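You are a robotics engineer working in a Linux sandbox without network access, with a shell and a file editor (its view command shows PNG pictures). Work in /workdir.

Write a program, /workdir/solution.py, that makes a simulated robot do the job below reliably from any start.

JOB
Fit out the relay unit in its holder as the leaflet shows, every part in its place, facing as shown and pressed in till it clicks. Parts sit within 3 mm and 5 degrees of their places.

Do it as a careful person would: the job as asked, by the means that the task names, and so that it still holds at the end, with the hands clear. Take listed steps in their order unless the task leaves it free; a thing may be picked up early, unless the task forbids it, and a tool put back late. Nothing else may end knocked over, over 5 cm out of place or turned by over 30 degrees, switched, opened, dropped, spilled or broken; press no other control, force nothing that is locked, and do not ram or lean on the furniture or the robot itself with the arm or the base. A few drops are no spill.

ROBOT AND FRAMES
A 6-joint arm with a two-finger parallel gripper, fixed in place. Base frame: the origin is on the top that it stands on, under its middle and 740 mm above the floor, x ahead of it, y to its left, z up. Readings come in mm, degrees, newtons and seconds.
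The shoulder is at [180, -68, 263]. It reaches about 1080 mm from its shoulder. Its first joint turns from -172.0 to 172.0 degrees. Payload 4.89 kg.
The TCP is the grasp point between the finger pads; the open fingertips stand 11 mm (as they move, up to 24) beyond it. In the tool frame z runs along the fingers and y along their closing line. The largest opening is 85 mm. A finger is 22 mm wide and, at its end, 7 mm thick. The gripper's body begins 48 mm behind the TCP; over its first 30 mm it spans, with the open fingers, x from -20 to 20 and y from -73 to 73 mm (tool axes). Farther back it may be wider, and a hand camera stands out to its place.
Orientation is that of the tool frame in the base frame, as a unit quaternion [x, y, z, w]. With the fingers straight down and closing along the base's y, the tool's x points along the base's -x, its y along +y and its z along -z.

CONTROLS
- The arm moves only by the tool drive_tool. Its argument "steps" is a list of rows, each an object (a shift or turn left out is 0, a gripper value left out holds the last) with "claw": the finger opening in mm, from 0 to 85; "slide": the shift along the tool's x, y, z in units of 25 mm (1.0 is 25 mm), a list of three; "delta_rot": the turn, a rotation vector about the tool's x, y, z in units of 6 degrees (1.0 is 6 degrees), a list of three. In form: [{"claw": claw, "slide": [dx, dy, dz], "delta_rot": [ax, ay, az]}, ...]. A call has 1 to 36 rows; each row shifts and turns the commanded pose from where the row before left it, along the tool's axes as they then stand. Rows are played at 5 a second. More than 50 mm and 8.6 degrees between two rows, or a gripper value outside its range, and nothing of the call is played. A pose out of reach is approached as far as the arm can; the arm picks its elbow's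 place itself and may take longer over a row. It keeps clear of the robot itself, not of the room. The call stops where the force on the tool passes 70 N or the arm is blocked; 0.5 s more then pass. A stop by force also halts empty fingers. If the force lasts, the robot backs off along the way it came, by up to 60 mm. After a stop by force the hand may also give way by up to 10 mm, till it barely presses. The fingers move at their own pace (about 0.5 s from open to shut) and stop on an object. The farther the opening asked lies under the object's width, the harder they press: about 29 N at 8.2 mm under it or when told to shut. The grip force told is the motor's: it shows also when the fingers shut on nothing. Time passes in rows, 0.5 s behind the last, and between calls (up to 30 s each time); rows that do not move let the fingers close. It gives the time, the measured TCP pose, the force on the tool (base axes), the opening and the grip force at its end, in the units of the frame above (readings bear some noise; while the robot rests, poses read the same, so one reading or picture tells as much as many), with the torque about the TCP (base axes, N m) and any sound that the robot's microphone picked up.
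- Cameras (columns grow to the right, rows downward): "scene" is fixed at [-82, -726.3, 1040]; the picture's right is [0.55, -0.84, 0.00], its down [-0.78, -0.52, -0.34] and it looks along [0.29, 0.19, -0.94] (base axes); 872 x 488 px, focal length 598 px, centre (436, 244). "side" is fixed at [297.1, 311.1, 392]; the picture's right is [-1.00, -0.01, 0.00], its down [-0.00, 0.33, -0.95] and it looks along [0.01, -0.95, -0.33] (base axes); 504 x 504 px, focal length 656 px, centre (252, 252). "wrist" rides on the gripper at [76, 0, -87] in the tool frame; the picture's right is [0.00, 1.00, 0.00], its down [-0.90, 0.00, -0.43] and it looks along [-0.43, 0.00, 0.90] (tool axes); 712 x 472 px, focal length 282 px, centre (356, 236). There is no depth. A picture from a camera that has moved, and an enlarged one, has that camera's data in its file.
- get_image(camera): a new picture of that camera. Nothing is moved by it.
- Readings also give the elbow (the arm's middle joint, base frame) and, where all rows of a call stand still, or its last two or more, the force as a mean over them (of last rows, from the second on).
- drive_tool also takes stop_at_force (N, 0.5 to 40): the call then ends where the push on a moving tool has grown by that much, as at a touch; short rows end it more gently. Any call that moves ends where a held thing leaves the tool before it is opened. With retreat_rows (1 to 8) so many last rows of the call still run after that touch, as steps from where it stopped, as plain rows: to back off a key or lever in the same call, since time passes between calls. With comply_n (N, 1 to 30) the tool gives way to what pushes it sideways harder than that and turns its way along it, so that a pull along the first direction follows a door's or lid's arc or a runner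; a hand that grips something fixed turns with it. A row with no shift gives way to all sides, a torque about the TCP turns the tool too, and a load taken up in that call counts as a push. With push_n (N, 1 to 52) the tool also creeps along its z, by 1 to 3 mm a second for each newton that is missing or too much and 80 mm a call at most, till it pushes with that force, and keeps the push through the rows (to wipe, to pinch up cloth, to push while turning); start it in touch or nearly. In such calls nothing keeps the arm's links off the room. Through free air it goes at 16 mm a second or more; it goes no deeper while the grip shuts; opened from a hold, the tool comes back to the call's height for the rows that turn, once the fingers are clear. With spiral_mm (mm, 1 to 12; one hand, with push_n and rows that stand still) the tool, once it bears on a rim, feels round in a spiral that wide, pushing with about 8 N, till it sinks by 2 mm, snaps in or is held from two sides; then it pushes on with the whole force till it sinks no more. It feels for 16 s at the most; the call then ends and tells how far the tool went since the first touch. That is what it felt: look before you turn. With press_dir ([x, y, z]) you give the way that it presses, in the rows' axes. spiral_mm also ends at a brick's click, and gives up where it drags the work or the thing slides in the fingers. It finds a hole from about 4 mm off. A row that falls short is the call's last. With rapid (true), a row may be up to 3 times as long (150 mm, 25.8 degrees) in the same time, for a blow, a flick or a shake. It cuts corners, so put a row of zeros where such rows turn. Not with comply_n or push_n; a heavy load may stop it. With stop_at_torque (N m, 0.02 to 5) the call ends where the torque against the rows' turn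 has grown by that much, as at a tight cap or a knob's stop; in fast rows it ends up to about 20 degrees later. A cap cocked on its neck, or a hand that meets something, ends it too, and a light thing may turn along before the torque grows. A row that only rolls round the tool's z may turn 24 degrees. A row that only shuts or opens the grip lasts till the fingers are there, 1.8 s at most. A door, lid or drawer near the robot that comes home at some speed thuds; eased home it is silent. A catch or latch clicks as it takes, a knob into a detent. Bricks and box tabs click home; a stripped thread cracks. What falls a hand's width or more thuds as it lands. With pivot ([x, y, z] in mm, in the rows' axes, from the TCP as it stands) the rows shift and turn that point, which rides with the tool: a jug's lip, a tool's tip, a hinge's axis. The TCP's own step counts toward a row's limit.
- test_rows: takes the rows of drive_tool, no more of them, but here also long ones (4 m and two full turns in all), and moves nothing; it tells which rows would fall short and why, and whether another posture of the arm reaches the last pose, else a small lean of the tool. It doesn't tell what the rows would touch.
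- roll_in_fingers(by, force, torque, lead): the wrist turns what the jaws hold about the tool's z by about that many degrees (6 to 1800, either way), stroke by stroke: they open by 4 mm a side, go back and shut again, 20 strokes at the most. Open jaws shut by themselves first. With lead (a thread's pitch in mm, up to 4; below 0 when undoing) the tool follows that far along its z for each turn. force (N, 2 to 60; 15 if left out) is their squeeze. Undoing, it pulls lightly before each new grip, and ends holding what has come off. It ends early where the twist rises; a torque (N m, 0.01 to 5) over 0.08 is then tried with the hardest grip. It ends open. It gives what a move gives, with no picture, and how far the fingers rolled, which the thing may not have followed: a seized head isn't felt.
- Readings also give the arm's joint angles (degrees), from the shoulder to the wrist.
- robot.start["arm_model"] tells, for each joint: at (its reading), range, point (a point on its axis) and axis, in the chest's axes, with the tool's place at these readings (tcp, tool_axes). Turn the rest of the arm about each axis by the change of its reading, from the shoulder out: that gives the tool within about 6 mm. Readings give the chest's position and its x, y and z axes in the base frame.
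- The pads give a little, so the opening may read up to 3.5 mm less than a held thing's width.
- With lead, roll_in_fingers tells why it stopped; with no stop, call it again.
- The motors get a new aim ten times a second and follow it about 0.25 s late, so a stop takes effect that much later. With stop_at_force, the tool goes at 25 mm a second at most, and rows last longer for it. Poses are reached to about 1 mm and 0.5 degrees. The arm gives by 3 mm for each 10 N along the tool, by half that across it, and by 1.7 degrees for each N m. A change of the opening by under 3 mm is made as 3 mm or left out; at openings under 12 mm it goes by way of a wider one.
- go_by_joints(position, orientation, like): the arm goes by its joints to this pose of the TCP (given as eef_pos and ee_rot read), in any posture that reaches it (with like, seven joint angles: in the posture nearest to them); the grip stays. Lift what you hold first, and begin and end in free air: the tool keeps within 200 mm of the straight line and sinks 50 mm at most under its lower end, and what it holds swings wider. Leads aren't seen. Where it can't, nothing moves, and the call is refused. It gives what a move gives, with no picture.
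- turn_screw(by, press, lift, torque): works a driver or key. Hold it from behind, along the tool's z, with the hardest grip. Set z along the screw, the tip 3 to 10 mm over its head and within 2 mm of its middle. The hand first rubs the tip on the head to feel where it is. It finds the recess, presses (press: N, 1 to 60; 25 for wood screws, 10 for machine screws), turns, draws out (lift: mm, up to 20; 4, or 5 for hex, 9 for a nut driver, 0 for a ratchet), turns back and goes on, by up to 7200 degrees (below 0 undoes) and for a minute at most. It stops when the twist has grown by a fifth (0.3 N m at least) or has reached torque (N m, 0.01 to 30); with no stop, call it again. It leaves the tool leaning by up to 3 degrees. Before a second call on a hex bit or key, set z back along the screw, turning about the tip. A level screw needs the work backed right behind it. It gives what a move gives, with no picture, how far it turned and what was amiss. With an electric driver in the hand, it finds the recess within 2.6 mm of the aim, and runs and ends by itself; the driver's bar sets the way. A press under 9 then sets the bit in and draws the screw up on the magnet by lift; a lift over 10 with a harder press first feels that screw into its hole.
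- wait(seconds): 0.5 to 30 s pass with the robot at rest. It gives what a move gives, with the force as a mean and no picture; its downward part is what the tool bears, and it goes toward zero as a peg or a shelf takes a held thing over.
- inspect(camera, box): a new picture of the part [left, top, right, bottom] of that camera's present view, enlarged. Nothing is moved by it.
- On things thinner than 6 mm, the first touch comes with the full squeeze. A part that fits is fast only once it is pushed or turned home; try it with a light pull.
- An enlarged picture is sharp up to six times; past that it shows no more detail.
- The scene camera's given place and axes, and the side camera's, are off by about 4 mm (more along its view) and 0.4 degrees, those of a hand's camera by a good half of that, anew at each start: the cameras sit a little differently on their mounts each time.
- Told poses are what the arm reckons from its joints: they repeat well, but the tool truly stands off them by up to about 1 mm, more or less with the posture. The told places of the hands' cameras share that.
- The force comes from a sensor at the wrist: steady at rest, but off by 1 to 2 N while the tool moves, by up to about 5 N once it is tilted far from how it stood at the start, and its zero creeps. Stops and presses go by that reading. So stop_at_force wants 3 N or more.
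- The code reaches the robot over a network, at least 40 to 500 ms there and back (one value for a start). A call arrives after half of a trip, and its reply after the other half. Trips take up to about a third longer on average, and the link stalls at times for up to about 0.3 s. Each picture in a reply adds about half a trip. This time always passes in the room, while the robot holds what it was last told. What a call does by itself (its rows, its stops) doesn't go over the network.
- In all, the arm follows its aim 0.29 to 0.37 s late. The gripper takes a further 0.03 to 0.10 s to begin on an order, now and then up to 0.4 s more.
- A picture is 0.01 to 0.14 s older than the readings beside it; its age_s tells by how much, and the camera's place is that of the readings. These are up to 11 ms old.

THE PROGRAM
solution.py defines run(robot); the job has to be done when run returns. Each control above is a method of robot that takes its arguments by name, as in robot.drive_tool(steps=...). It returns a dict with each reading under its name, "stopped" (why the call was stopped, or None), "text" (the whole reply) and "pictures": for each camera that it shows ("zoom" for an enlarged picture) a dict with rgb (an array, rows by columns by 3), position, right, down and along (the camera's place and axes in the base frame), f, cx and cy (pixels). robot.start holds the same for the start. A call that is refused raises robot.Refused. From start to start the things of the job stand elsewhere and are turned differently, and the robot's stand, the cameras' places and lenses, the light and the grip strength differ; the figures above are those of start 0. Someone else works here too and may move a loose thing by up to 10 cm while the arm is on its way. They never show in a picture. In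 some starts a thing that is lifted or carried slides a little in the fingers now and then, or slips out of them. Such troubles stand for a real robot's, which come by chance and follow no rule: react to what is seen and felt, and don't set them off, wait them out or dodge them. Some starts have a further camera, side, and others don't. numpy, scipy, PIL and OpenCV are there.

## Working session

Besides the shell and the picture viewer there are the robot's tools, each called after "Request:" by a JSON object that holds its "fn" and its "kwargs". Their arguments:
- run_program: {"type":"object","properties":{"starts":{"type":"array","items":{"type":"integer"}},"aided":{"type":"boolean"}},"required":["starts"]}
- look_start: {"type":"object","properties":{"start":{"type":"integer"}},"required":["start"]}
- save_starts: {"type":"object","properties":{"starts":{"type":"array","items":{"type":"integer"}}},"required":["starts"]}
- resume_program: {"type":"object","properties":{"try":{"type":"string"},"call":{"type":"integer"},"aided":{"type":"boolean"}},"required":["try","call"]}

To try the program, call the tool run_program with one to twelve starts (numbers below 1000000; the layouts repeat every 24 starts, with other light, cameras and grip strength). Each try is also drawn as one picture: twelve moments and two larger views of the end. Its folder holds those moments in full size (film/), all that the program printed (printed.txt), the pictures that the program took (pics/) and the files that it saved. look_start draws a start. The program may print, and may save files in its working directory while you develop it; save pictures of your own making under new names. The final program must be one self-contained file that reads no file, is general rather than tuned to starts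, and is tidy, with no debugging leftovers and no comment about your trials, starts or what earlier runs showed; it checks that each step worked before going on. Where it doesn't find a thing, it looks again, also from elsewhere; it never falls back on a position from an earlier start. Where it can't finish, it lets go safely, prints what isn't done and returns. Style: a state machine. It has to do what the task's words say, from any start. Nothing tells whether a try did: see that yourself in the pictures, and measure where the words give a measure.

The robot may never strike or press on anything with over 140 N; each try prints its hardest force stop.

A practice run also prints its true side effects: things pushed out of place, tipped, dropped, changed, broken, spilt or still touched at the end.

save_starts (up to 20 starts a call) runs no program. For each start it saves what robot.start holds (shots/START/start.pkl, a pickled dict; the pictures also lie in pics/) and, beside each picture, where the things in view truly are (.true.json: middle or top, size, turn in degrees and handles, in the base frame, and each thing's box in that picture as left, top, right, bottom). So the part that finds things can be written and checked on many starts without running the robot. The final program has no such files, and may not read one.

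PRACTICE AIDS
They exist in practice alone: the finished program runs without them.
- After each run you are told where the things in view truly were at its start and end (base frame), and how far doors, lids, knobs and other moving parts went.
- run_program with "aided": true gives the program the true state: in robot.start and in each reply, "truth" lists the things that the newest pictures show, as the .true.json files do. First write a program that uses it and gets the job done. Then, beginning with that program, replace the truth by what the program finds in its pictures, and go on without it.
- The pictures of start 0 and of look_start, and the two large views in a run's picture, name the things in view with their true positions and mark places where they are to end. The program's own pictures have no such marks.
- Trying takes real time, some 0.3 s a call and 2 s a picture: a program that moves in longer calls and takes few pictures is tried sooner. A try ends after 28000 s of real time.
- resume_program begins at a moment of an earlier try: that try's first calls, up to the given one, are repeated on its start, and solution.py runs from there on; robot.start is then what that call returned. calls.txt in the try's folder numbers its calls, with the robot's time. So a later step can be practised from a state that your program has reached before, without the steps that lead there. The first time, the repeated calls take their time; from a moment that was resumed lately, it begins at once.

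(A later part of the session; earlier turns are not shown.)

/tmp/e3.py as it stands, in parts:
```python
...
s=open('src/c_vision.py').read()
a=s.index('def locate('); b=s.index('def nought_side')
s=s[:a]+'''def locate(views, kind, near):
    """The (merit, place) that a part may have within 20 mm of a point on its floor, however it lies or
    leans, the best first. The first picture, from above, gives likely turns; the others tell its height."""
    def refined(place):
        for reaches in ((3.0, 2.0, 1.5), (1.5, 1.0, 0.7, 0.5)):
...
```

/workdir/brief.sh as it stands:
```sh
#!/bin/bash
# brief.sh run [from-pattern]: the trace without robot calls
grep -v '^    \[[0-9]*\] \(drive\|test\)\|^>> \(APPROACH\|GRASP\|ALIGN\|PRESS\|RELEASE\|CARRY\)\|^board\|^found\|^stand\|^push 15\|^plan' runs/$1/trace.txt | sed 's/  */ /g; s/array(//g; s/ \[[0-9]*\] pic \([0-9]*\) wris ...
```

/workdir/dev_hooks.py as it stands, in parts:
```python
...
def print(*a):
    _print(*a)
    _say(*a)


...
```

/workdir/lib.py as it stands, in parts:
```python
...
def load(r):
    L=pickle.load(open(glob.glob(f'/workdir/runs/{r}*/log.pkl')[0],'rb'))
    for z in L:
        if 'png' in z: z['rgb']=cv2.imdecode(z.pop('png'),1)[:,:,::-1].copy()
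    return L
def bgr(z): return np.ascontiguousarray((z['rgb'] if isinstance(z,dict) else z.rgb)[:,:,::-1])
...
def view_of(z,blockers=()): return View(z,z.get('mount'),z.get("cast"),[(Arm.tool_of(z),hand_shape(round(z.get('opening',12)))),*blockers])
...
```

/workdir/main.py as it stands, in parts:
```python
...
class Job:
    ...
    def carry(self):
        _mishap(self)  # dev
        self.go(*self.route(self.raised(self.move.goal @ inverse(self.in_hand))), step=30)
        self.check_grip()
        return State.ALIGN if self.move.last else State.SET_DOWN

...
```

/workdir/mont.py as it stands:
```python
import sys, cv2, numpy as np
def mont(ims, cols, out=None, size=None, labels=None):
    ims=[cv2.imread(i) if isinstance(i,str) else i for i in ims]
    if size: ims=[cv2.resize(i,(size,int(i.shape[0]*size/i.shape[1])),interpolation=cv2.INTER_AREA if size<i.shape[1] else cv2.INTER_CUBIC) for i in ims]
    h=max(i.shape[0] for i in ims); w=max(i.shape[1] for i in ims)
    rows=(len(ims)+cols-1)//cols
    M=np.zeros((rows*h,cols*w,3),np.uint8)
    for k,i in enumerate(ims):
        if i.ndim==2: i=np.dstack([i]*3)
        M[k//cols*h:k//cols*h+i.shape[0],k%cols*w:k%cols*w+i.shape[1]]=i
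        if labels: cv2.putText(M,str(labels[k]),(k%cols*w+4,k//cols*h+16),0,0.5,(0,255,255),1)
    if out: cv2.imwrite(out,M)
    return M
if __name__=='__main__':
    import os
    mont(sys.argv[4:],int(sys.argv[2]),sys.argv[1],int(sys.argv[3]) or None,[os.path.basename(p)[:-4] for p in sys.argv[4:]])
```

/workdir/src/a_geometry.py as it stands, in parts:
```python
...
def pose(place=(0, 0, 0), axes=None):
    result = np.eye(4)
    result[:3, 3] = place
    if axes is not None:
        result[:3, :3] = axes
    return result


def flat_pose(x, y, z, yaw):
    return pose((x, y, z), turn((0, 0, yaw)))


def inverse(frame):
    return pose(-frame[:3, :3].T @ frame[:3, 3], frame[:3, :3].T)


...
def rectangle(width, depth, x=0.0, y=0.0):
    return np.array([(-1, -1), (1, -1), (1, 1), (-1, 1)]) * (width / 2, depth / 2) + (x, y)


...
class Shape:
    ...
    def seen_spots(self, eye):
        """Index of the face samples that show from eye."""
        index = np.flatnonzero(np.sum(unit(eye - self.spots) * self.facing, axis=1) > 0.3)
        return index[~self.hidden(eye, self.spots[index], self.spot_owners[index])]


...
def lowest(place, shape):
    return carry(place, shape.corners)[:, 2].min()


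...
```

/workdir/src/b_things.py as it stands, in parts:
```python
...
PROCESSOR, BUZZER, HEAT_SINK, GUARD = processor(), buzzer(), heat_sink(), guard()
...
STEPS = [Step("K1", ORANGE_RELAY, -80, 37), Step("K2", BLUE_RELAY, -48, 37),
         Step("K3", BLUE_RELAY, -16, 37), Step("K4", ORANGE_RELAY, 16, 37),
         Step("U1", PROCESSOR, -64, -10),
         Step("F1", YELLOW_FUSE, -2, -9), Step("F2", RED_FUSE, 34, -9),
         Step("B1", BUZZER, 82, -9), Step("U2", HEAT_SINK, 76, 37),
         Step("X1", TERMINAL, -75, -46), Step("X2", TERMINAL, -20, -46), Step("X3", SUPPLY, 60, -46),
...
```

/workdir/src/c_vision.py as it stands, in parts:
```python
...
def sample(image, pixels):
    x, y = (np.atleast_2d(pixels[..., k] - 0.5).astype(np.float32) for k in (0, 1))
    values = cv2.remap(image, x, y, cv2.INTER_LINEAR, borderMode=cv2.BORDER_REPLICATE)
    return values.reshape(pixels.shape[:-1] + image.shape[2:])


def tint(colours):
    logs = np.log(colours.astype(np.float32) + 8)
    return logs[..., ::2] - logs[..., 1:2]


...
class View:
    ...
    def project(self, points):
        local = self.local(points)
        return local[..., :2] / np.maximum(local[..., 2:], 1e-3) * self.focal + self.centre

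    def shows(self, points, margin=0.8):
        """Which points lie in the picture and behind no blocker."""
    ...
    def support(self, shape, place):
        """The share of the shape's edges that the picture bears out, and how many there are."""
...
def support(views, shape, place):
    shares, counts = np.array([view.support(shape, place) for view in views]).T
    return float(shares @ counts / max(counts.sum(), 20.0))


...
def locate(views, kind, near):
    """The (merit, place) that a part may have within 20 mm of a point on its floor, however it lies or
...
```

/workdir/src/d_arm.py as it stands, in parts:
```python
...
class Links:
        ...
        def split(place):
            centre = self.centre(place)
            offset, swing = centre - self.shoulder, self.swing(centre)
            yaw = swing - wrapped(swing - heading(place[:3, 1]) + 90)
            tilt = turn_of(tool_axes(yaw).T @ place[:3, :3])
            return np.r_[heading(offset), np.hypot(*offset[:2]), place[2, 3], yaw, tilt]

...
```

View /workdir/v/g1.png

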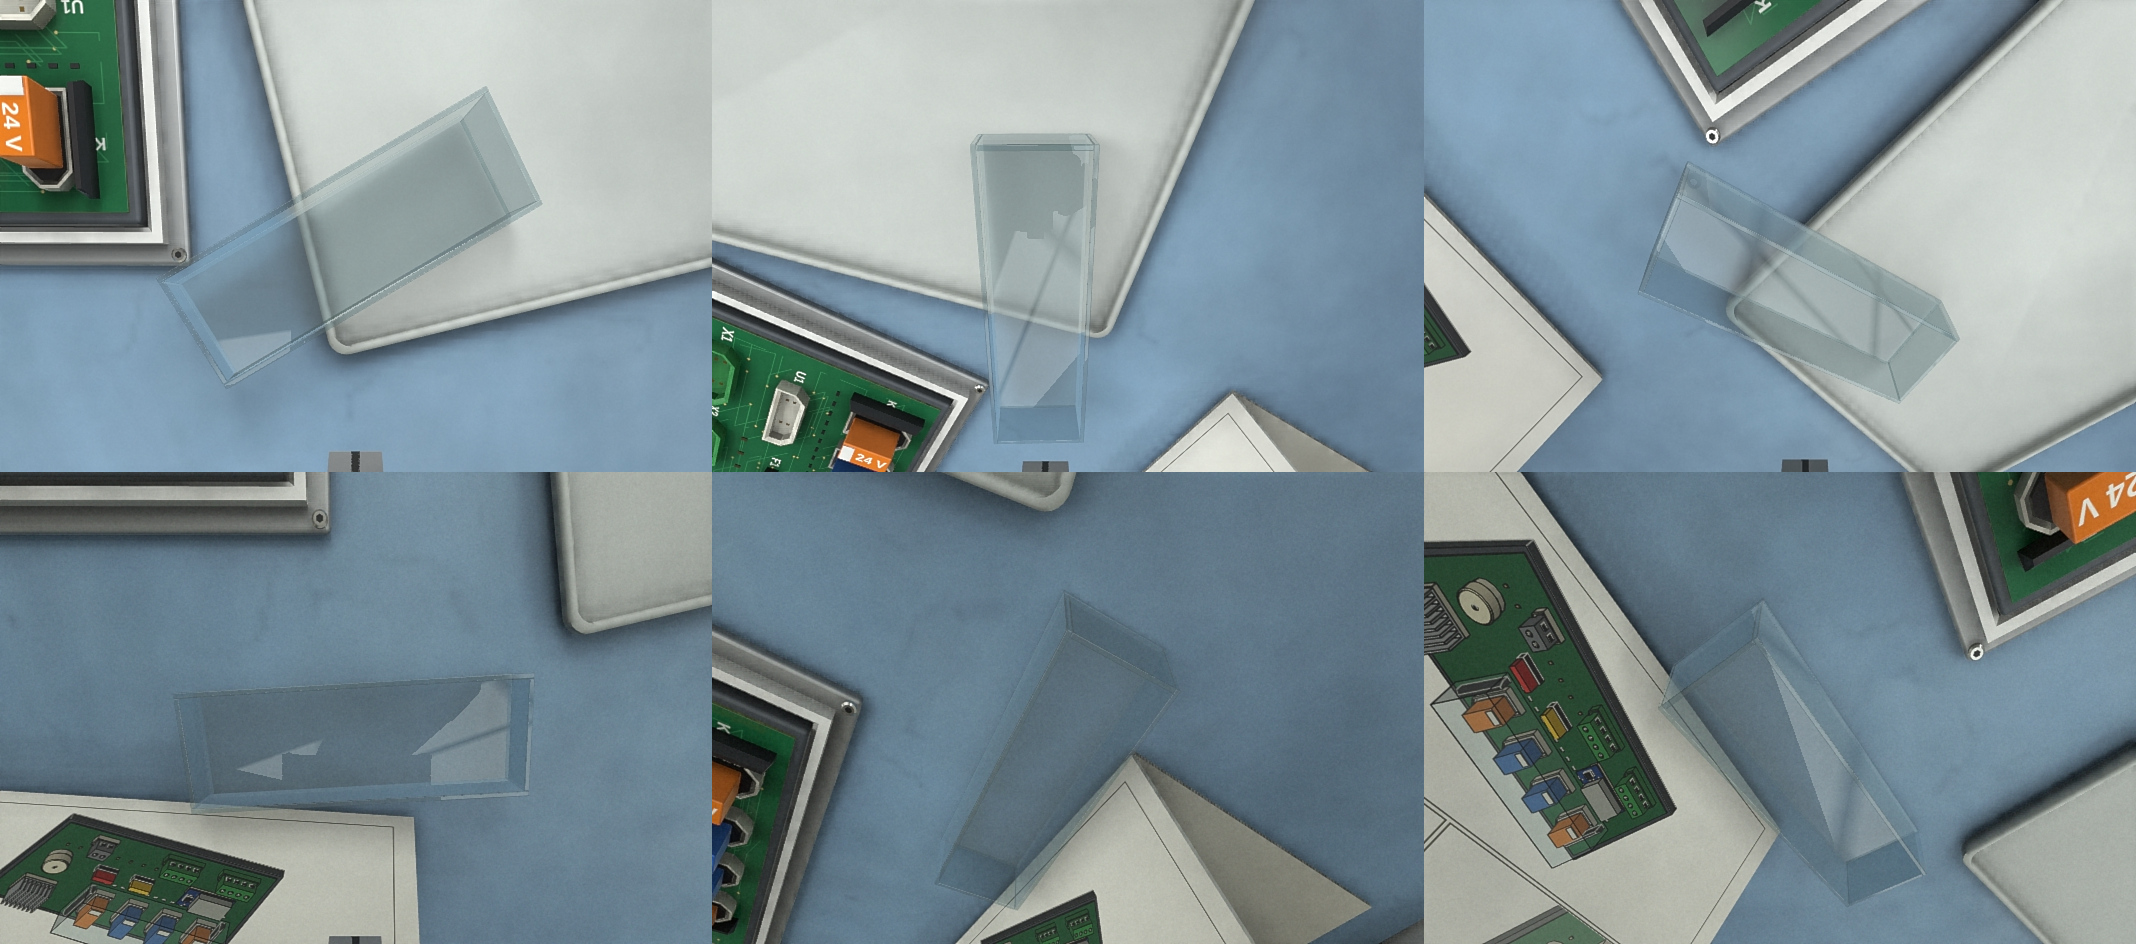

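```bash
cd /workdir && awk '/pic 43 /{f=1} f' runs/036_start104/trace.txt | head -42 | cut -c1-220; cat > t55.py <<'E'
from lib import *
ims=[]
for r,idx in (('036_start104',(44,45,47)),('036_start108',(48,49,52))):
    L=load(r)
    for i in idx: ims.append(bgr(L[i]))
    for i in (idx[0]-5, idx[0], idx[-1]): print(r,i,[t for t in L[i]['truth'] or [] if 'guard' in t['name']])
rows=[np.hstack(ims[0:3]),np.hstack(ims[3:6])]
cv2.imwrite('v/g1.png',np.vstack(rows))
E
python3 t55.py
```

```text
    [156] pic 43 wrist f412 (1.1s)
at 0.8 [ 0.44 -0.   -0.15 -0.01 -0.06 -0.  ] tool off [ 0.    0.25  0.27  0.14  0.29 -0.06]
    [157] drive_tool 3  t327.5 p[346.7, -356.6, 48.0] F[-0.3, -0.4, 1.5] op44.9/32.4  (1.2s)
>> CARRY rails
    [158] drive_tool 10  t330.3 p[308.2, -518.1, 95.4] F[0.1, -0.9, 0.2] op44.9/32.7  (2.4s)
>> ALIGN rails
    [159] pic 44 wrist f412 (1.3s)
held 0.71 [0.1 0.1 1. ] [-0.2  0.7 -0.1]
board 0.83 [ 0.11 -0.23 -0.39  0.02  0.02 -0.02]
    [160] drive_tool 5  t333.5 p[309.6, -518.3, 84.9] F[-1.1, 2.5, 22.0] op44.9/32.8  (3.0s)
    [161] drive_tool 2  t334.8 p[309.5, -519.2, 79.5] F[1.0, 2.1, 30.9] op44.9/33.0  (2.5s)
Trouble in ALIGN: the arm fell short
>> RECOVER rails
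    [162] drive_tool 3  t336.2 p[309.5, -519.3, 79.5] F[1.0, 1.8, 30.8] op44.9/33.2  (2.1s)
>> CARRY rails
    [163] drive_tool 4  t337.9 p[309.2, -515.7, 84.7] F[0.1, -0.7, 0.4] op44.9/32.3  (1.7s)
    [164] drive_tool 2  t339.1 p[309.1, -517.8, 96.9] F[0.4, -0.4, -0.3] op44.9/33.0  (1.0s)
>> ALIGN rails
    [165] pic 45 wrist f417 (1.1s)
held 0.64 [0.3 0.3 3.9] [ 0.2  1.2 -0.1]
board 0.75 [ 0.16  0.21  0.09  0.   -0.02 -0.02]
    [166] drive_tool 5  t341.9 p[309.4, -518.4, 80.0] F[0.1, -0.4, 4.1] op44.9/32.7  (1.9s)
    [167] pic 46 wrist f426 (1.1s)
held 0.62 [0.3 0.2 4.4] [-0.3  1.1 -0.1]
board 0.79 [ 0.1  -0.48 -0.05 -0.01  0.01  0.02]
    [168] drive_tool 2  t344.2 p[309.2, -518.6, 79.7] F[2.0, 1.8, 13.5] op44.9/33.0  (2.8s)
    [169] drive_tool 2  t345.4 p[309.2, -518.8, 79.7] F[1.4, 3.7, 25.6] op44.9/32.6  (2.6s)
>> PRESS rails
    [170] drive_tool 19 {'stop_at_force': 4} t346.8 p[309.3, -518.6, 79.7] F[0.4, -0.6, 2.1] op44.9/33.0 stopped in row 3: the force on the tool changed by as much as was asked; the commanded pos (1.9s)
touch [ 0.8   0.51 19.99  0.05 -0.37  0.02]
    [171] drive_tool 5 {'push_n': 40.6, 'press_dir': [0.02, 0.01, 1.0]} t348.6 p[309.1, -519.8, 74.3] F[0.7, 4.6, 30.6] op44.9/32.8  (2.4s)
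push 15 [ 2.06  0.25 14.59 -0.03 -0.45  0.02]
    [172] drive_tool 5 {'push_n': 50.6, 'press_dir': [0.02, 0.01, 1.0]} t350.5 p[309.1, -521.0, 56.9] F[1.4, 1.0, 30.8] op44.9/32.2  (2.4s)
push 25 [ 3.5   0.22 -2.81 -0.03 -0.77  0.02]
>> RELEASE rails
    [173] drive_tool 5 {'push_n': 27.6, 'press_dir': [0.03, 0.01, 1.0]} t352.3 p[309.1, -521.1, 56.9] F[2.0, -0.1, 25.4] op44.9/32.6  (2.3s)
    [174] drive_tool 3  t354.4 p[309.1, -521.0, 57.0] F[0.5, -0.2, 0.8] op50.9/0.1  (2.4s)
    [175] drive_tool 2  t355.6 p[308.9, -518.3, 75.0] F[0.0, -0.6, 0.4] op50.9/0.0  (0.7s)
    [176] drive_tool 2  t356.8 p[308.8, -521.4, 86.4] F[0.4, -0.8, 0.4] op50.9/0.0  (0.6s)
    [177] pic 47 wrist f471 (1.1s)
seated 0.36 [ 0.5  -0.43 -3.28 -0.11  0.47 -0.73]
Trouble in RELEASE: the relay guard doesn't stand in its socket
036_start104 39 [{'name': 'relay guard', 'centre': [347.0, -358.0, 27.0], 'size': [132.0, 45.0, 33.0], 'yaw': -60.0, 'tilt': 174, 'foot_top_z': [4.0, 50.0]}]
036_start104 44 [{'name': 'relay guard', 'centre': [308.0, -517.0, 75.0], 'size': [132.0, 45.0, 33.0], 'yaw': -90.0, 'tilt': 179, 'foot_top_z': [58.0, 92.0]}]
036_start104 47 [{'name': 'relay guard', 'centre': [309.0, -518.0, 64.0], 'size': [132.0, 45.0, 33.0], 'yaw': -90.0, 'tilt': 180, 'foot_top_z': [48.0, 81.0]}]
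036_start108 43 [{'name': 'relay guard', 'centre': [416.0, 428.0, 17.0], 'size': [132.0, 45.0, 33.0], 'yaw': 3.0, 'tilt': 180, 'foot_top_z': [0.0, 33.0]}]
036_start108 48 [{'name': 'relay guard', 'centre': [517.0, 309.0, 77.0], 'size': [132.0, 45.0, 33.0], 'yaw': 0.0, 'tilt': 180, 'foot_top_z': [60.0, 94.0]}]
036_start108 52 [{'name': 'relay guard', 'centre': [517.0, 311.0, 64.0], 'size': [132.0, 45.0, 33.0], 'yaw': 0.0, 'tilt': 180, 'foot_top_z': [48.0, 81.0]}]
```

View /workdir/v/g1.png

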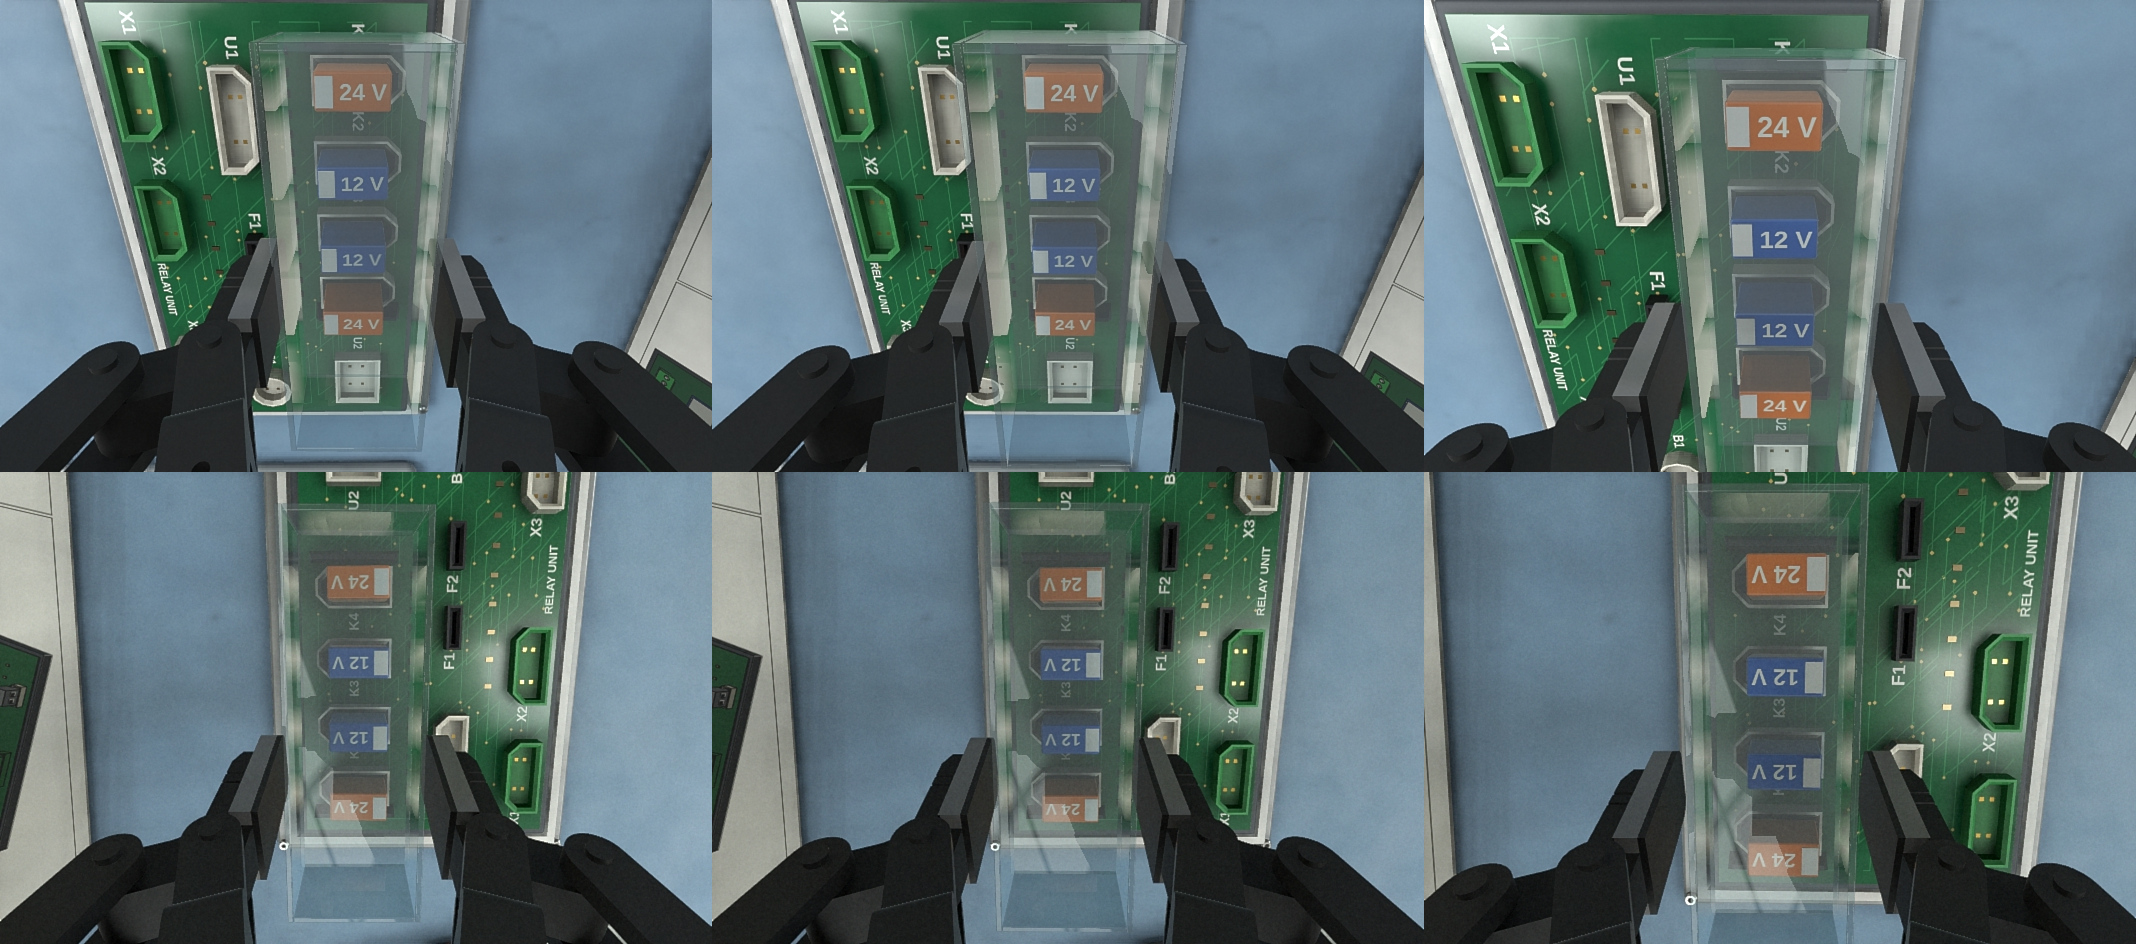

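```bash
cd /workdir && ./brief.sh 036_start114 260 | awk '/MISHAP/{f=1} f' | grep -v '^>>' | head -40 | cut -c1-230; cat > t56.py <<'E'
from lib import *
import sys
L=load('036_start114')
for i,z in enumerate(L):
    if z.get('tag')=='search':
        g=[t for t in z['truth'] or [] if 'guard' in t['name']]
        print(i,g and (g[0]['centre'],g[0]['yaw'],g[0].get('tilt')))
E
python3 t56.py
```

```text
MISHAP [ 323.6 -464.12 72.1 -7.28 -7.85 -87.71] -10.308179121318643
Trouble in CARRY: the relay guard slipped from the fingers
#32 search [(0.74, [ 283., -416., 50.])), (0.6, [ 247., -570., 43.])), (0.59, [ 247., -570., 43.])), (0.59, [ 247., -570., 43.])), (0.56, [ 246., -505., 43.])), (0.56, [ 246., -505., 43.])), (0.43, [ 283., -412., 26.])), (0.43, [ 
#33 #34 #35 close 0.34 [ 272.95 -387.88 25.96 0.31 125.07 -129.08] [-0.01 -1. 0.03] 3.1998806085383045
#36 #37 #38 close 0.48 [ 242.69 -573.1 42.73 -59.64 -59.62 74.92] [ 0. -0.97 0.22] 20.902716278022055
#39 #40 #41 close 0.44 [ 218.62 -519.99 51.09 80.67 80.61 61.18] [ 0. 0.96 -0.27] 20.69096840573512
#42 search [(0.54, [ 323., -408., 20.])), (0.54, [ 323., -408., 20.])), (0.54, [ 323., -408., 20.])), (0.49, [ 481., -548., 43.])), (0.49, [ 481., -548., 43.])), (0.49, [ 481., -548., 43.])), (0.31, [ 452., -352., 93.])), (0.31, [
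#43 #44 #45 close 0.33 [ 310.94 -417.15 28.41 -83.12 -0.17 -0.1 ] [ 0. -0.99 0.12] 5.963747177956016
#46 #47 #48 close 0.43 [ 476.04 -523.78 69.09 21.71 58.27 22.48] [-0.74 0.48 0.47] 9.381977256391131
#49 #50 #51 close 0.44 [ 461.38 -352.89 41.29 78.13 53.74 77.08] [0.25 0.97 0.08] 3.3430167685161436
#52 search [(0.7, [ 207., -493., 50.])), (0.65, [ 206., -502., 49.])), (0.57, [ 224., -502., 44.])), (0.56, [ 207., -457., 93.])), (0.56, [ 207., -457., 93.])), (0.5, [ 207., -525., 93.])), (0.5, [ 207., -525., 93.])), (0.47, [ 22
#53 #54 #55 close 0.4 [ 226.71 -506.82 37.23 11.51 -4.89 89.26] [0.18 0.07 0.98] 23.58322314259005
#56 #57 #58 close 0.38 [ 221.11 -519.54 38.75 -29.04 20.9 -88.22] [ 0.09 -0.53 0.85] 21.037224418143747
#59 #60 #61 close 0.48 [ 209.53 -469.66 104.28 0.83 94.48 0.75] [-1. 0.02 -0.08] 35.30694687533067
#62 #63 #64 close 0.48 [ 216.65 -532.63 34.73 29.17 30.59 85.92] [-0.02 0.62 0.79] 19.742564763840797
#65 #66 #67 close 0.36 [ 228.26 -522.62 69.28 32.76 3.74 88.16] [0.31 0.39 0.87] 40.07977899450661
#68 search [(0.56, [ 276., -400., 20.])), (0.56, [ 276., -400., 20.])), (0.51, [ 312., -400., 21.])), (0.51, [ 312., -400., 21.])), (0.39, [ 276., -389., 26.])), (0.39, [ 276., -389., 26.])), (0.33, [ 308., -387., 26.])), (0.33, [
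#69 #70 #71 close 0.43 [ 278.03 -406.7 4.11 0.12 0.04 0.02] [-0. 0. 1.] 4.0128004400247095
#72 #73 #74 close 0.35 [ 308.99 -415.96 30.12 -0.73 123.67 130.39] [-0.01 1. 0.05] 7.13353141852668
#75 search [(0.52, [ 487., -524., 20.])), (0.5, [ 487., -527., 20.])), (0.5, [ 487., -527., 20.])), (0.44, [ 355., -640., 93.])), (0.44, [ 355., -640., 93.]))]
#76 #77 #78 close 0.42 [ 462.69 -540.15 101.21 -15.28 59.45 -22.96] [-0.78 -0.4 0.49] 40.750896467253945
#79 #80 #81 close 0.2 [ 359.96 -627.54 113.11 -22.26 -91.71 18.46] [ 0.9 -0.43 -0.07] 41.685057996358765
#82 search [(0.65, [ 210., -599., 49.])), (0.65, [ 210., -599., 49.])), (0.61, [ 207., -640., 93.])), (0.61, [ 207., -640., 93.])), (0.6, [ 210., -556., 50.])), (0.56, [ 210., -556., 50.])), (0.55, [ 228., -595., 44.])), (0.55, [ 
#83 #84 #85 close 0.44 [ 235.25 -585.65 64.36 109.78 -110.14 -29.73] [ 0.01 0.51 -0.86] 24.519627963027048
#86 #87 #88 close 0.32 [ 206.4 -618. 88.58 -14.32 90.92 -13.5 ] [-0.95 -0.3 -0.03] 17.69705144661914
#89 #90 #91 close 0.36 [ 215.71 -535.36 39.51 36.67 34.31 87.75] [0.04 0.71 0.71] 20.85919175126035
#92 #93 #94 close 0.39 [ 218.11 -580.38 84.56 -86.63 72.35 -71.01] [ 0.19 -0.96 -0.21] 43.76350621000325
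#95 search [(0.35, [ 491., -293., 20.])), (0.35, [ 491., -293., 20.])), (0.34, [ 485., -332., 20.])), (0.34, [ 485., -332., 20.])), (0.34, [ 490., -293., 20.])), (0.34, [ 485., -332., 20.])), (0.33, [ 465., -287., 26.])), (0.33, [
#96 #97 #98 close 0.37 [ 500.63 -308.18 36.15 51.16 -21.77 -94.3 ] [-0.35 0.67 0.66] -1.9760246861343091
#99 #100 #101 close 0.46 [ 476.41 -348.37 66.64 83.3 13.32 143.87] [0.83 0.25 0.5 ] 5.908101315235484
#102 #103 #104 close 0.36 [ 456.51 -301.04 64.02 74.5 -36.07 146.38] [ 0.81 -0.28 0.52] 4.310999866221167
#105 search [(0.56, [ 132., -153., 26.])), (0.56, [ 132., -153., 26.])), (0.54, [ 82., -203., 26.])), (0.45, [ 82., -198., 20.])), (0.35, [ 198., -346., 20.])), (0.35, [ 198., -346., 20.])), (0.35, [ 198., -346., 20.]))]
#106 #107 #108 close 0.35 [ 120.65 -158.25 92.08 72.12 71.71 67.68] [ 0. 1. -0.06] 67.41417767390097
#109 #110 #111 close 0.34 [ 103.23 -214.56 89.95 -0.04 127.32 127.22] [-0. 1. -0.] 67.4840406491276
#112 #113 #114 close 0.22 [ 207.13 -356.28 5.65 -0.05 -10.39 -179.65] [0. 0.12 0.99] 3.023615048955039
#115 search [(0.38, [ 170., -743., 26.]))]
#116 #117 #118 close 0.17 [ 171.18 -734.11 61.89 23. -1.87 -32.64] [-0.08 0.38 0.92] 48.130324053260985
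#119 search [(0.42, [ 270., -790., 26.])), (0.42, [ 271., -790., 26.])), (0.37, [ 254., -736., 20.])), (0.37, [ 254., -736., 20.]))]
#120 #121 #122 close 0.26 [ 258.52 -775.89 37.94 78.77 -31.26 -18.94] [0.17 0.98 0.1 ] 4.565377347342917
#123 #124 #125 close 0.32 [ 249.16 -718.41 22.26 73.98 -21.35 -27.34] [-0. 0.97 0.24] 0.46495745892456597
32 ([408.0, -432.0, 17.0], -94.0, 180)
42 ([408.0, -432.0, 17.0], -94.0, 180)
52 ([408.0, -432.0, 17.0], -94.0, 180)
68 ([408.0, -432.0, 17.0], -94.0, 180)
75 ([408.0, -432.0, 17.0], -94.0, 180)
82 ([408.0, -432.0, 17.0], -94.0, 180)
95 ([408.0, -432.0, 17.0], -94.0, 180)
105 ([408.0, -432.0, 17.0], -94.0, 180)
115 ([408.0, -432.0, 17.0], -94.0, 180)
119 ([408.0, -432.0, 17.0], -94.0, 180)
126 ([408.0, -432.0, 17.0], -94.0, 180)
138 ([408.0, -432.0, 17.0], -94.0, 180)
148 ([408.0, -432.0, 17.0], -94.0, 180)
152 ([408.0, -432.0, 17.0], -94.0, 180)
156 ([408.0, -432.0, 17.0], -94.0, 180)
166 ([408.0, -432.0, 17.0], -94.0, 180)
170 ([408.0, -432.0, 17.0], -94.0, 180)
177 ([408.0, -432.0, 17.0], -94.0, 180)
178 ([408.0, -432.0, 17.0], -94.0, 180)
188 ([408.0, -432.0, 17.0], -94.0, 180)
191 ([408.0, -432.0, 17.0], -94.0, 180)
198 ([408.0, -432.0, 17.0], -94.0, 180)
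208 ([408.0, -432.0, 17.0], -94.0, 180)
212 ([408.0, -432.0, 17.0], -94.0, 180)
225 ([408.0, -432.0, 17.0], -94.0, 180)
235 ([408.0, -432.0, 17.0], -94.0, 180)
242 ([408.0, -432.0, 17.0], -94.0, 180)
255 ([408.0, -432.0, 17.0], -94.0, 180)
265 ([408.0, -432.0, 17.0], -94.0, 180)
278 ([408.0, -432.0, 17.0], -94.0, 180)
288 ([408.0, -432.0, 17.0], -94.0, 180)
301 ([408.0, -432.0, 17.0], -94.0, 180)
311 ([408.0, -432.0, 17.0], -94.0, 180)
321 ([408.0, -432.0, 17.0], -94.0, 180)
```

```bash
cd /workdir && cat > t55.py <<'E'
from lib import *
L=load('036_start114')
mont([bgr(L[i]) for i in (32,42,75,95)],2,'v/g1.png')
E
python3 t55.py
```

```text
(no output)
```

View /workdir/v/g1.png

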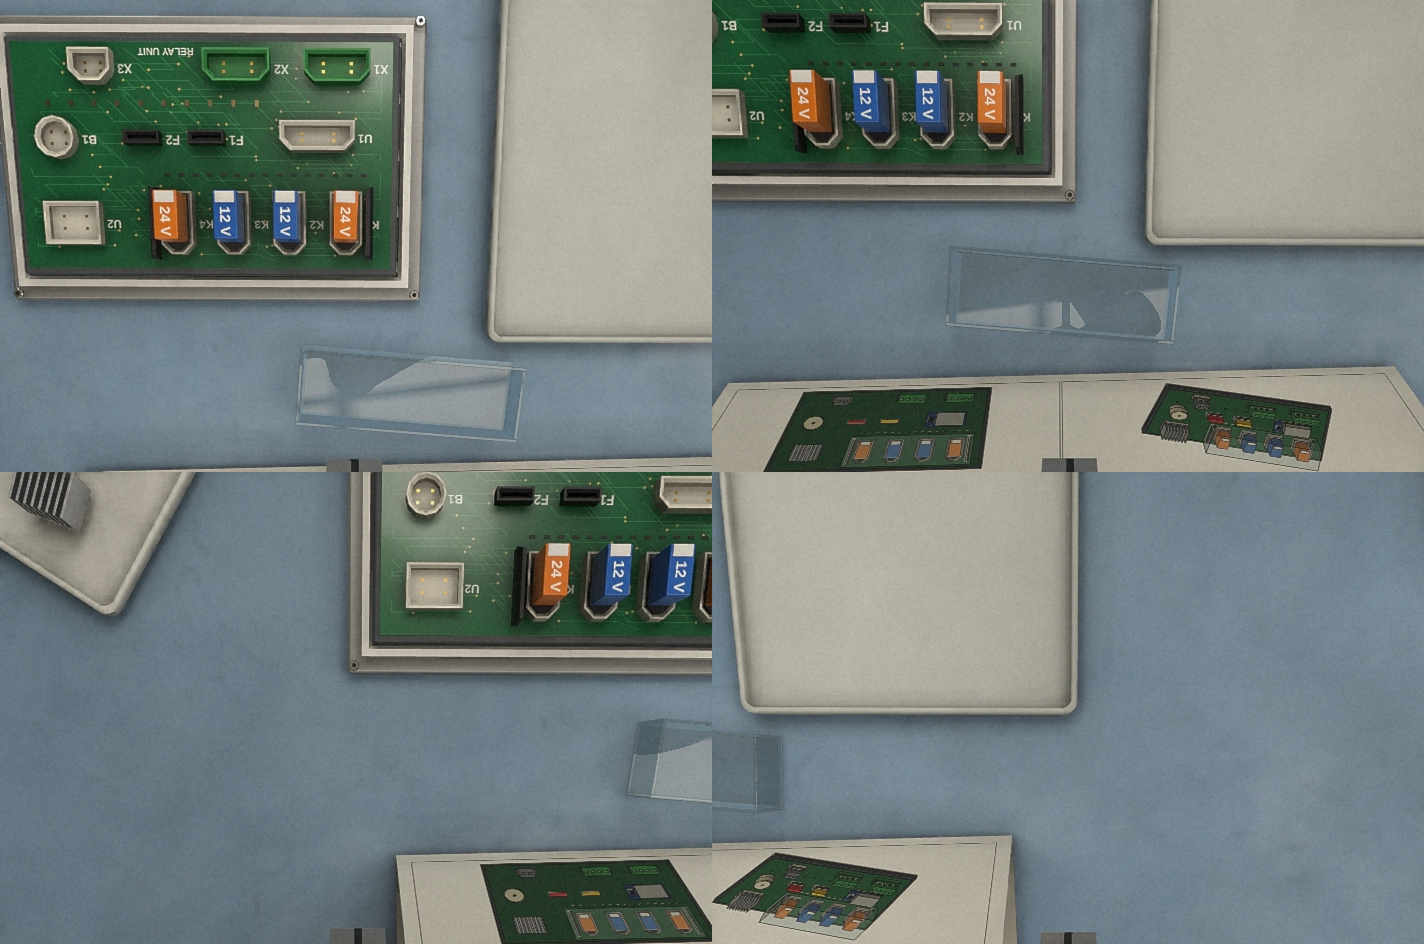

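```bash
cd /workdir && cat > t57.py <<'E'
from lib import *
import sys
# collect guard test pictures
S=[];C=[]
for r in sorted(glob.glob('runs/03[56]_*')):
    r=r.split('/')[1]
    L=load(r+'/../'+r); n=0;m=0
    for i,z in enumerate(L):
        if z.get('step')!='rails' or 'bench' not in z: continue
        g=[t for t in z['truth'] or [] if 'guard' in t['name']]
        if z.get('tag')=='search' and g:
            v=view_of(z); c=np.array(g[0]['centre']); yaw=g[0]['yaw']
            pts=carry(flat_pose(*c,yaw),np.c_[rectangle(132,45),np.zeros(4)])
            if v.shows(pts).all() and n<4: S.append((r,i,g[0],z)); n+=1; print('search',r,i,g[0])
        if z.get('tag')=='close' and L[i-1].get('tag')!='close' or (z.get('tag')=='close' and not np.allclose(L[i-1]['near'],z['near'])):
            if i+2<len(L) and L[i+2].get('tag')=='close' and np.allclose(L[i+2]['near'],z['near']):
                true=bool(g) and np.linalg.norm(np.array(g[0]['centre'][:2])-z['near'][:2])<25
                if true or m<5: C.append((r,i,g and g[0],true,L[i:i+3])); m+=not true; print('close',r,i,true,z['near'].round(),g and (g[0]['centre'],g[0].get('tilt')))
pickle.dump((S,C),open('guardset.pkl','wb'))
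E
python3 t57.py | cut -c1-170
```

```text
search 035_start104 103 {'name': 'relay guard', 'centre': [357.0, -413.0, 30.0], 'size': [132.0, 45.0, 33.0], 'yaw': -25.0, 'tilt': 90, 'foot_top_z': [0.0, 60.0]}
close 035_start104 104 True [ 358. -414.   26.] ([357.0, -413.0, 30.0], 90)
close 035_start104 107 False [ 323. -446.   93.] ([357.0, -413.0, 30.0], 90)
close 035_start104 110 False [ 287. -413.   49.] ([357.0, -413.0, 30.0], 90)
search 035_start104 113 {'name': 'relay guard', 'centre': [357.0, -413.0, 30.0], 'size': [132.0, 45.0, 33.0], 'yaw': -25.0, 'tilt': 90, 'foot_top_z': [0.0, 60.0]}
close 035_start104 114 False [ 489. -577.   20.] ([357.0, -413.0, 30.0], 90)
close 035_start104 118 False [ 270. -420.   49.] ([357.0, -413.0, 30.0], 90)
close 035_start104 122 False [ 205. -483.   49.] ([357.0, -413.0, 30.0], 90)
search 035_start104 173 {'name': 'relay guard', 'centre': [357.0, -413.0, 30.0], 'size': [132.0, 45.0, 33.0], 'yaw': -25.0, 'tilt': 90, 'foot_top_z': [0.0, 60.0]}
close 035_start104 174 True [ 357. -413.   26.] ([357.0, -413.0, 30.0], 90)
search 035_start107 100 {'name': 'relay guard', 'centre': [346.0, -430.0, 28.0], 'size': [132.0, 45.0, 33.0], 'yaw': -102.0, 'tilt': 7, 'foot_top_z': [4.0, 53.0]}
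close 035_start107 101 True [ 349. -433.   70.] ([346.0, -430.0, 28.0], 7)
close 035_start107 104 False [ 287. -465.   49.] ([346.0, -430.0, 28.0], 7)
search 035_start107 107 {'name': 'relay guard', 'centre': [346.0, -430.0, 28.0], 'size': [132.0, 45.0, 33.0], 'yaw': -102.0, 'tilt': 7, 'foot_top_z': [4.0, 53.0]}
close 035_start107 108 False [ 369. -445.   93.] ([346.0, -430.0, 28.0], 7)
close 035_start107 111 False [ 492. -617.   26.] ([346.0, -430.0, 28.0], 7)
search 035_start107 114 {'name': 'relay guard', 'centre': [346.0, -430.0, 28.0], 'size': [132.0, 45.0, 33.0], 'yaw': -102.0, 'tilt': 7, 'foot_top_z': [4.0, 53.0]}
close 035_start107 115 False [ 337. -383.   70.] ([346.0, -430.0, 28.0], 7)
close 035_start107 119 False [ 200. -507.   93.] ([346.0, -430.0, 28.0], 7)
search 035_start107 170 {'name': 'relay guard', 'centre': [346.0, -430.0, 28.0], 'size': [132.0, 45.0, 33.0], 'yaw': -102.0, 'tilt': 7, 'foot_top_z': [4.0, 53.0]}
close 035_start107 171 True [ 345. -440.   70.] ([346.0, -430.0, 28.0], 7)
close 035_start107 219 True [ 348. -424.   93.] ([346.0, -430.0, 28.0], 7)
close 035_start107 226 True [ 365. -436.   93.] ([346.0, -430.0, 28.0], 7)
search 036_start104 38 {'name': 'relay guard', 'centre': [347.0, -358.0, 27.0], 'size': [132.0, 45.0, 33.0], 'yaw': -60.0, 'tilt': 174, 'foot_top_z': [4.0, 50.0]}
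close 036_start104 39 True [ 348. -357.    3.] ([347.0, -358.0, 27.0], 174)
search 036_start104 48 {'name': 'relay guard', 'centre': [312.0, -518.0, 64.0], 'size': [132.0, 45.0, 33.0], 'yaw': -89.0, 'tilt': 180, 'foot_top_z': [48.0, 81.0]}
close 036_start104 49 False [ 234. -580.   26.] ([312.0, -518.0, 64.0], 180)
close 036_start104 52 False [ 243. -517.   26.] ([312.0, -518.0, 64.0], 180)
close 036_start104 55 False [ 272. -581.   27.] ([312.0, -518.0, 64.0], 180)
close 036_start104 58 False [ 274. -492.   27.] ([312.0, -518.0, 64.0], 180)
search 036_start104 61 {'name': 'relay guard', 'centre': [312.0, -518.0, 64.0], 'size': [132.0, 45.0, 33.0], 'yaw': -89.0, 'tilt': 180, 'foot_top_z': [48.0, 81.0]}
close 036_start104 62 False [ 341. -493.    3.] ([312.0, -518.0, 64.0], 180)
search 036_start104 96 {'name': 'relay guard', 'centre': [312.0, -518.0, 64.0], 'size': [132.0, 45.0, 33.0], 'yaw': -89.0, 'tilt': 180, 'foot_top_z': [48.0, 81.0]}
close 036_start104 106 True [ 246. -532.   27.] ([253.0, -531.0, 44.0], 161)
close 036_start104 261 True [ 251. -531.   27.] ([253.0, -531.0, 44.0], 161)
close 036_start104 285 True [ 470. -453.    4.] ([483.0, -452.0, 165.0], 175)
close 036_start104 288 True [ 505. -403.   27.] ([518.0, -401.0, 187.0], 175)
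close 036_start104 301 True [ 519. -633.    4.] ([503.0, -632.0, 162.0], 165)
search 036_start105 32 {'name': 'relay guard', 'centre': [296.0, -373.0, 28.0], 'size': [132.0, 45.0, 33.0], 'yaw': -42.0, 'tilt': 5, 'foot_top_z': [6.0, 50.0]}
close 036_start105 33 False [ 238. -495.   27.] ([296.0, -373.0, 28.0], 5)
close 036_start105 36 True [ 293. -371.    5.] ([296.0, -373.0, 28.0], 5)
search 036_start107 32 {'name': 'relay guard', 'centre': [340.0, -385.0, 25.0], 'size': [132.0, 45.0, 33.0], 'yaw': -125.0, 'tilt': 3, 'foot_top_z': [4.0, 45.0]}
close 036_start107 33 True [ 340. -385.    4.] ([340.0, -385.0, 25.0], 3)
search 036_start108 32 {'name': 'relay guard', 'centre': [416.0, 428.0, 17.0], 'size': [132.0, 45.0, 33.0], 'yaw': 3.0, 'tilt': 180, 'foot_top_z': [0.0, 33.0]}
close 036_start108 33 False [446. 291.  27.] ([416.0, 428.0, 17.0], 180)
close 036_start108 36 False [512. 247.  27.] ([416.0, 428.0, 17.0], 180)
close 036_start108 39 False [553. 247.  27.] ([416.0, 428.0, 17.0], 180)
search 036_start108 42 {'name': 'relay guard', 'centre': [416.0, 428.0, 17.0], 'size': [132.0, 45.0, 33.0], 'yaw': 3.0, 'tilt': 180, 'foot_top_z': [0.0, 33.0]}
close 036_start108 43 True [416. 429.   4.] ([416.0, 428.0, 17.0], 180)
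search 036_start108 53 {'name': 'relay guard', 'centre': [517.0, 311.0, 64.0], 'size': [132.0, 45.0, 33.0], 'yaw': 0.0, 'tilt': 180, 'foot_top_z': [48.0, 81.0]}
close 036_start108 54 False [575. 247.  27.] ([517.0, 311.0, 64.0], 180)
close 036_start108 57 False [523. 244.  27.] ([517.0, 311.0, 64.0], 180)
search 036_start108 66 {'name': 'relay guard', 'centre': [517.0, 311.0, 64.0], 'size': [132.0, 45.0, 33.0], 'yaw': 0.0, 'tilt': 180, 'foot_top_z': [48.0, 81.0]}
search 036_start111 32 {'name': 'relay guard', 'centre': [379.0, -382.0, 27.0], 'size': [132.0, 45.0, 33.0], 'yaw': -18.0, 'tilt': 11, 'foot_top_z': [0.0, 53.0]}
close 036_start111 33 False [ 274. -405.    3.] ([379.0, -382.0, 27.0], 11)
close 036_start111 36 True [ 380. -384.    4.] ([379.0, -382.0, 27.0], 11)
search 036_start114 32 {'name': 'relay guard', 'centre': [408.0, -432.0, 17.0], 'size': [132.0, 45.0, 33.0], 'yaw': -94.0, 'tilt': 180, 'foot_top_z': [0.0, 33.0]}
close 036_start114 33 False [ 283. -416.   27.] ([408.0, -432.0, 17.0], 180)
close 036_start114 36 False [ 247. -570.   27.] ([408.0, -432.0, 17.0], 180)
close 036_start114 39 False [ 246. -505.   26.] ([408.0, -432.0, 17.0], 180)
search 036_start114 42 {'name': 'relay guard', 'centre': [408.0, -432.0, 17.0], 'size': [132.0, 45.0, 33.0], 'yaw': -94.0, 'tilt': 180, 'foot_top_z': [0.0, 33.0]}
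close 036_start114 43 False [ 323. -408.    4.] ([408.0, -432.0, 17.0], 180)
close 036_start114 46 False [ 481. -548.   26.] ([408.0, -432.0, 17.0], 180)
search 036_start114 178 {'name': 'relay guard', 'centre': [408.0, -432.0, 17.0], 'size': [132.0, 45.0, 33.0], 'yaw': -94.0, 'tilt': 180, 'foot_top_z': [0.0, 33.0]}
search 036_start114 288 {'name': 'relay guard', 'centre': [408.0, -432.0, 17.0], 'size': [132.0, 45.0, 33.0], 'yaw': -94.0, 'tilt': 180, 'foot_top_z': [0.0, 33.0]}
```

```bash
cd /workdir && cat > t58.py <<'E'
from lib import *
import sys
from multiprocessing import Pool
cv2.setNumThreads(1)
K={s.name:s.kind for s in STEPS}; KN={k.name:k for k in K.values()}
S,C=pickle.load(open('guardset.pkl','rb'))
def blockers(z):
    d=z['bench']; return [(d['board']@s.seat,s.kind.shape) for s in STEPS if s.name in d['fitted']]+[(p,KN[n].shape) for n,p in d['parts']]
C=[c for c in C if not (c[2] and c[2]['centre'][2]>100)]
def one(k):
    r,i,g,true,Z=C[k]; V=[view_of(z,blockers(z)) for z in Z]
    near=Z[0]['near'].copy()
    if r.startswith('035'): near[2]=4 if true else 27
    f=locate(V,GUARD,near); return f[0][1]
if __name__=='__main__':
    P=Pool(2).map(one,range(len(C)),1); pickle.dump(P,open('guardplaces.pkl','wb'))
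E
time python3 t58.py
```

```text
Still running in the background as job /tmp/bash_jobs.1000/ac99b9360d6c (pid 10817).
```

```bash
cd /workdir && cat > t59.py <<'E'
from t58 import *
P=pickle.load(open('guardplaces.pkl','rb'))
def feats(V,p):
    sh=GUARD.shape
    s=support(V,sh,p)
    off=np.mean([support(V,sh,p@pose(d)) for d in 3*np.array([(1,1,1),(-1,-1,1),(1,-1,-1),(-1,1,-1)])])
    cols=[]
    for v in V:
        idx=sh.seen_spots(carry(inverse(p),v.eye)); idx=idx[v.shows(carry(p,sh.spots[idx]))]
        if len(idx):
            c=sample(v.rgb,v.project(carry(p,sh.spots[idx]))); cols.append(np.c_[tint(c)-v.cast,np.log(c.max(axis=1)+8.)-v.bright])
    c=np.concatenate(cols)
    return s,off,np.percentile(c,[10,90],axis=0).T.round(2).tolist()
for c,p in sorted(zip(C,P),key=lambda a:-a[0][3]):
    r,i,g,true,Z=c; V=[view_of(z,blockers(z)) for z in Z]
    s,off,col=feats(V,p); err=np.linalg.norm(carry(p,GUARD.shape.middle)-g['centre'])
    print(r[2:3]+r[-4:],i,'T' if true else 'F',f'err {err:.0f} s {s:.2f} off {off:.2f} d {s-off:.2f} rel {(s-off)/(1-off):.2f} low {lowest(p,GUARD.shape):.0f}',col)
E
python3 t59.py
```

```text
Traceback (most recent call last):
  File "/workdir/t59.py", line 14, in <module>
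    for c,p in sorted(zip(C,P),key=lambda a:-a[0][3]):
               ~~~~~~^^^^^^^^^^^^^^^^^^^^^^^^^^^^^^^^
  File "/workdir/t59.py", line 14, in <lambda>
    for c,p in sorted(zip(C,P),key=lambda a:-a[0][3]):
                                            ^^^^^^^^
TypeError: The numpy boolean negative, the `-` operator, is not supported, use the `~` operator or the logical_not function instead.
```

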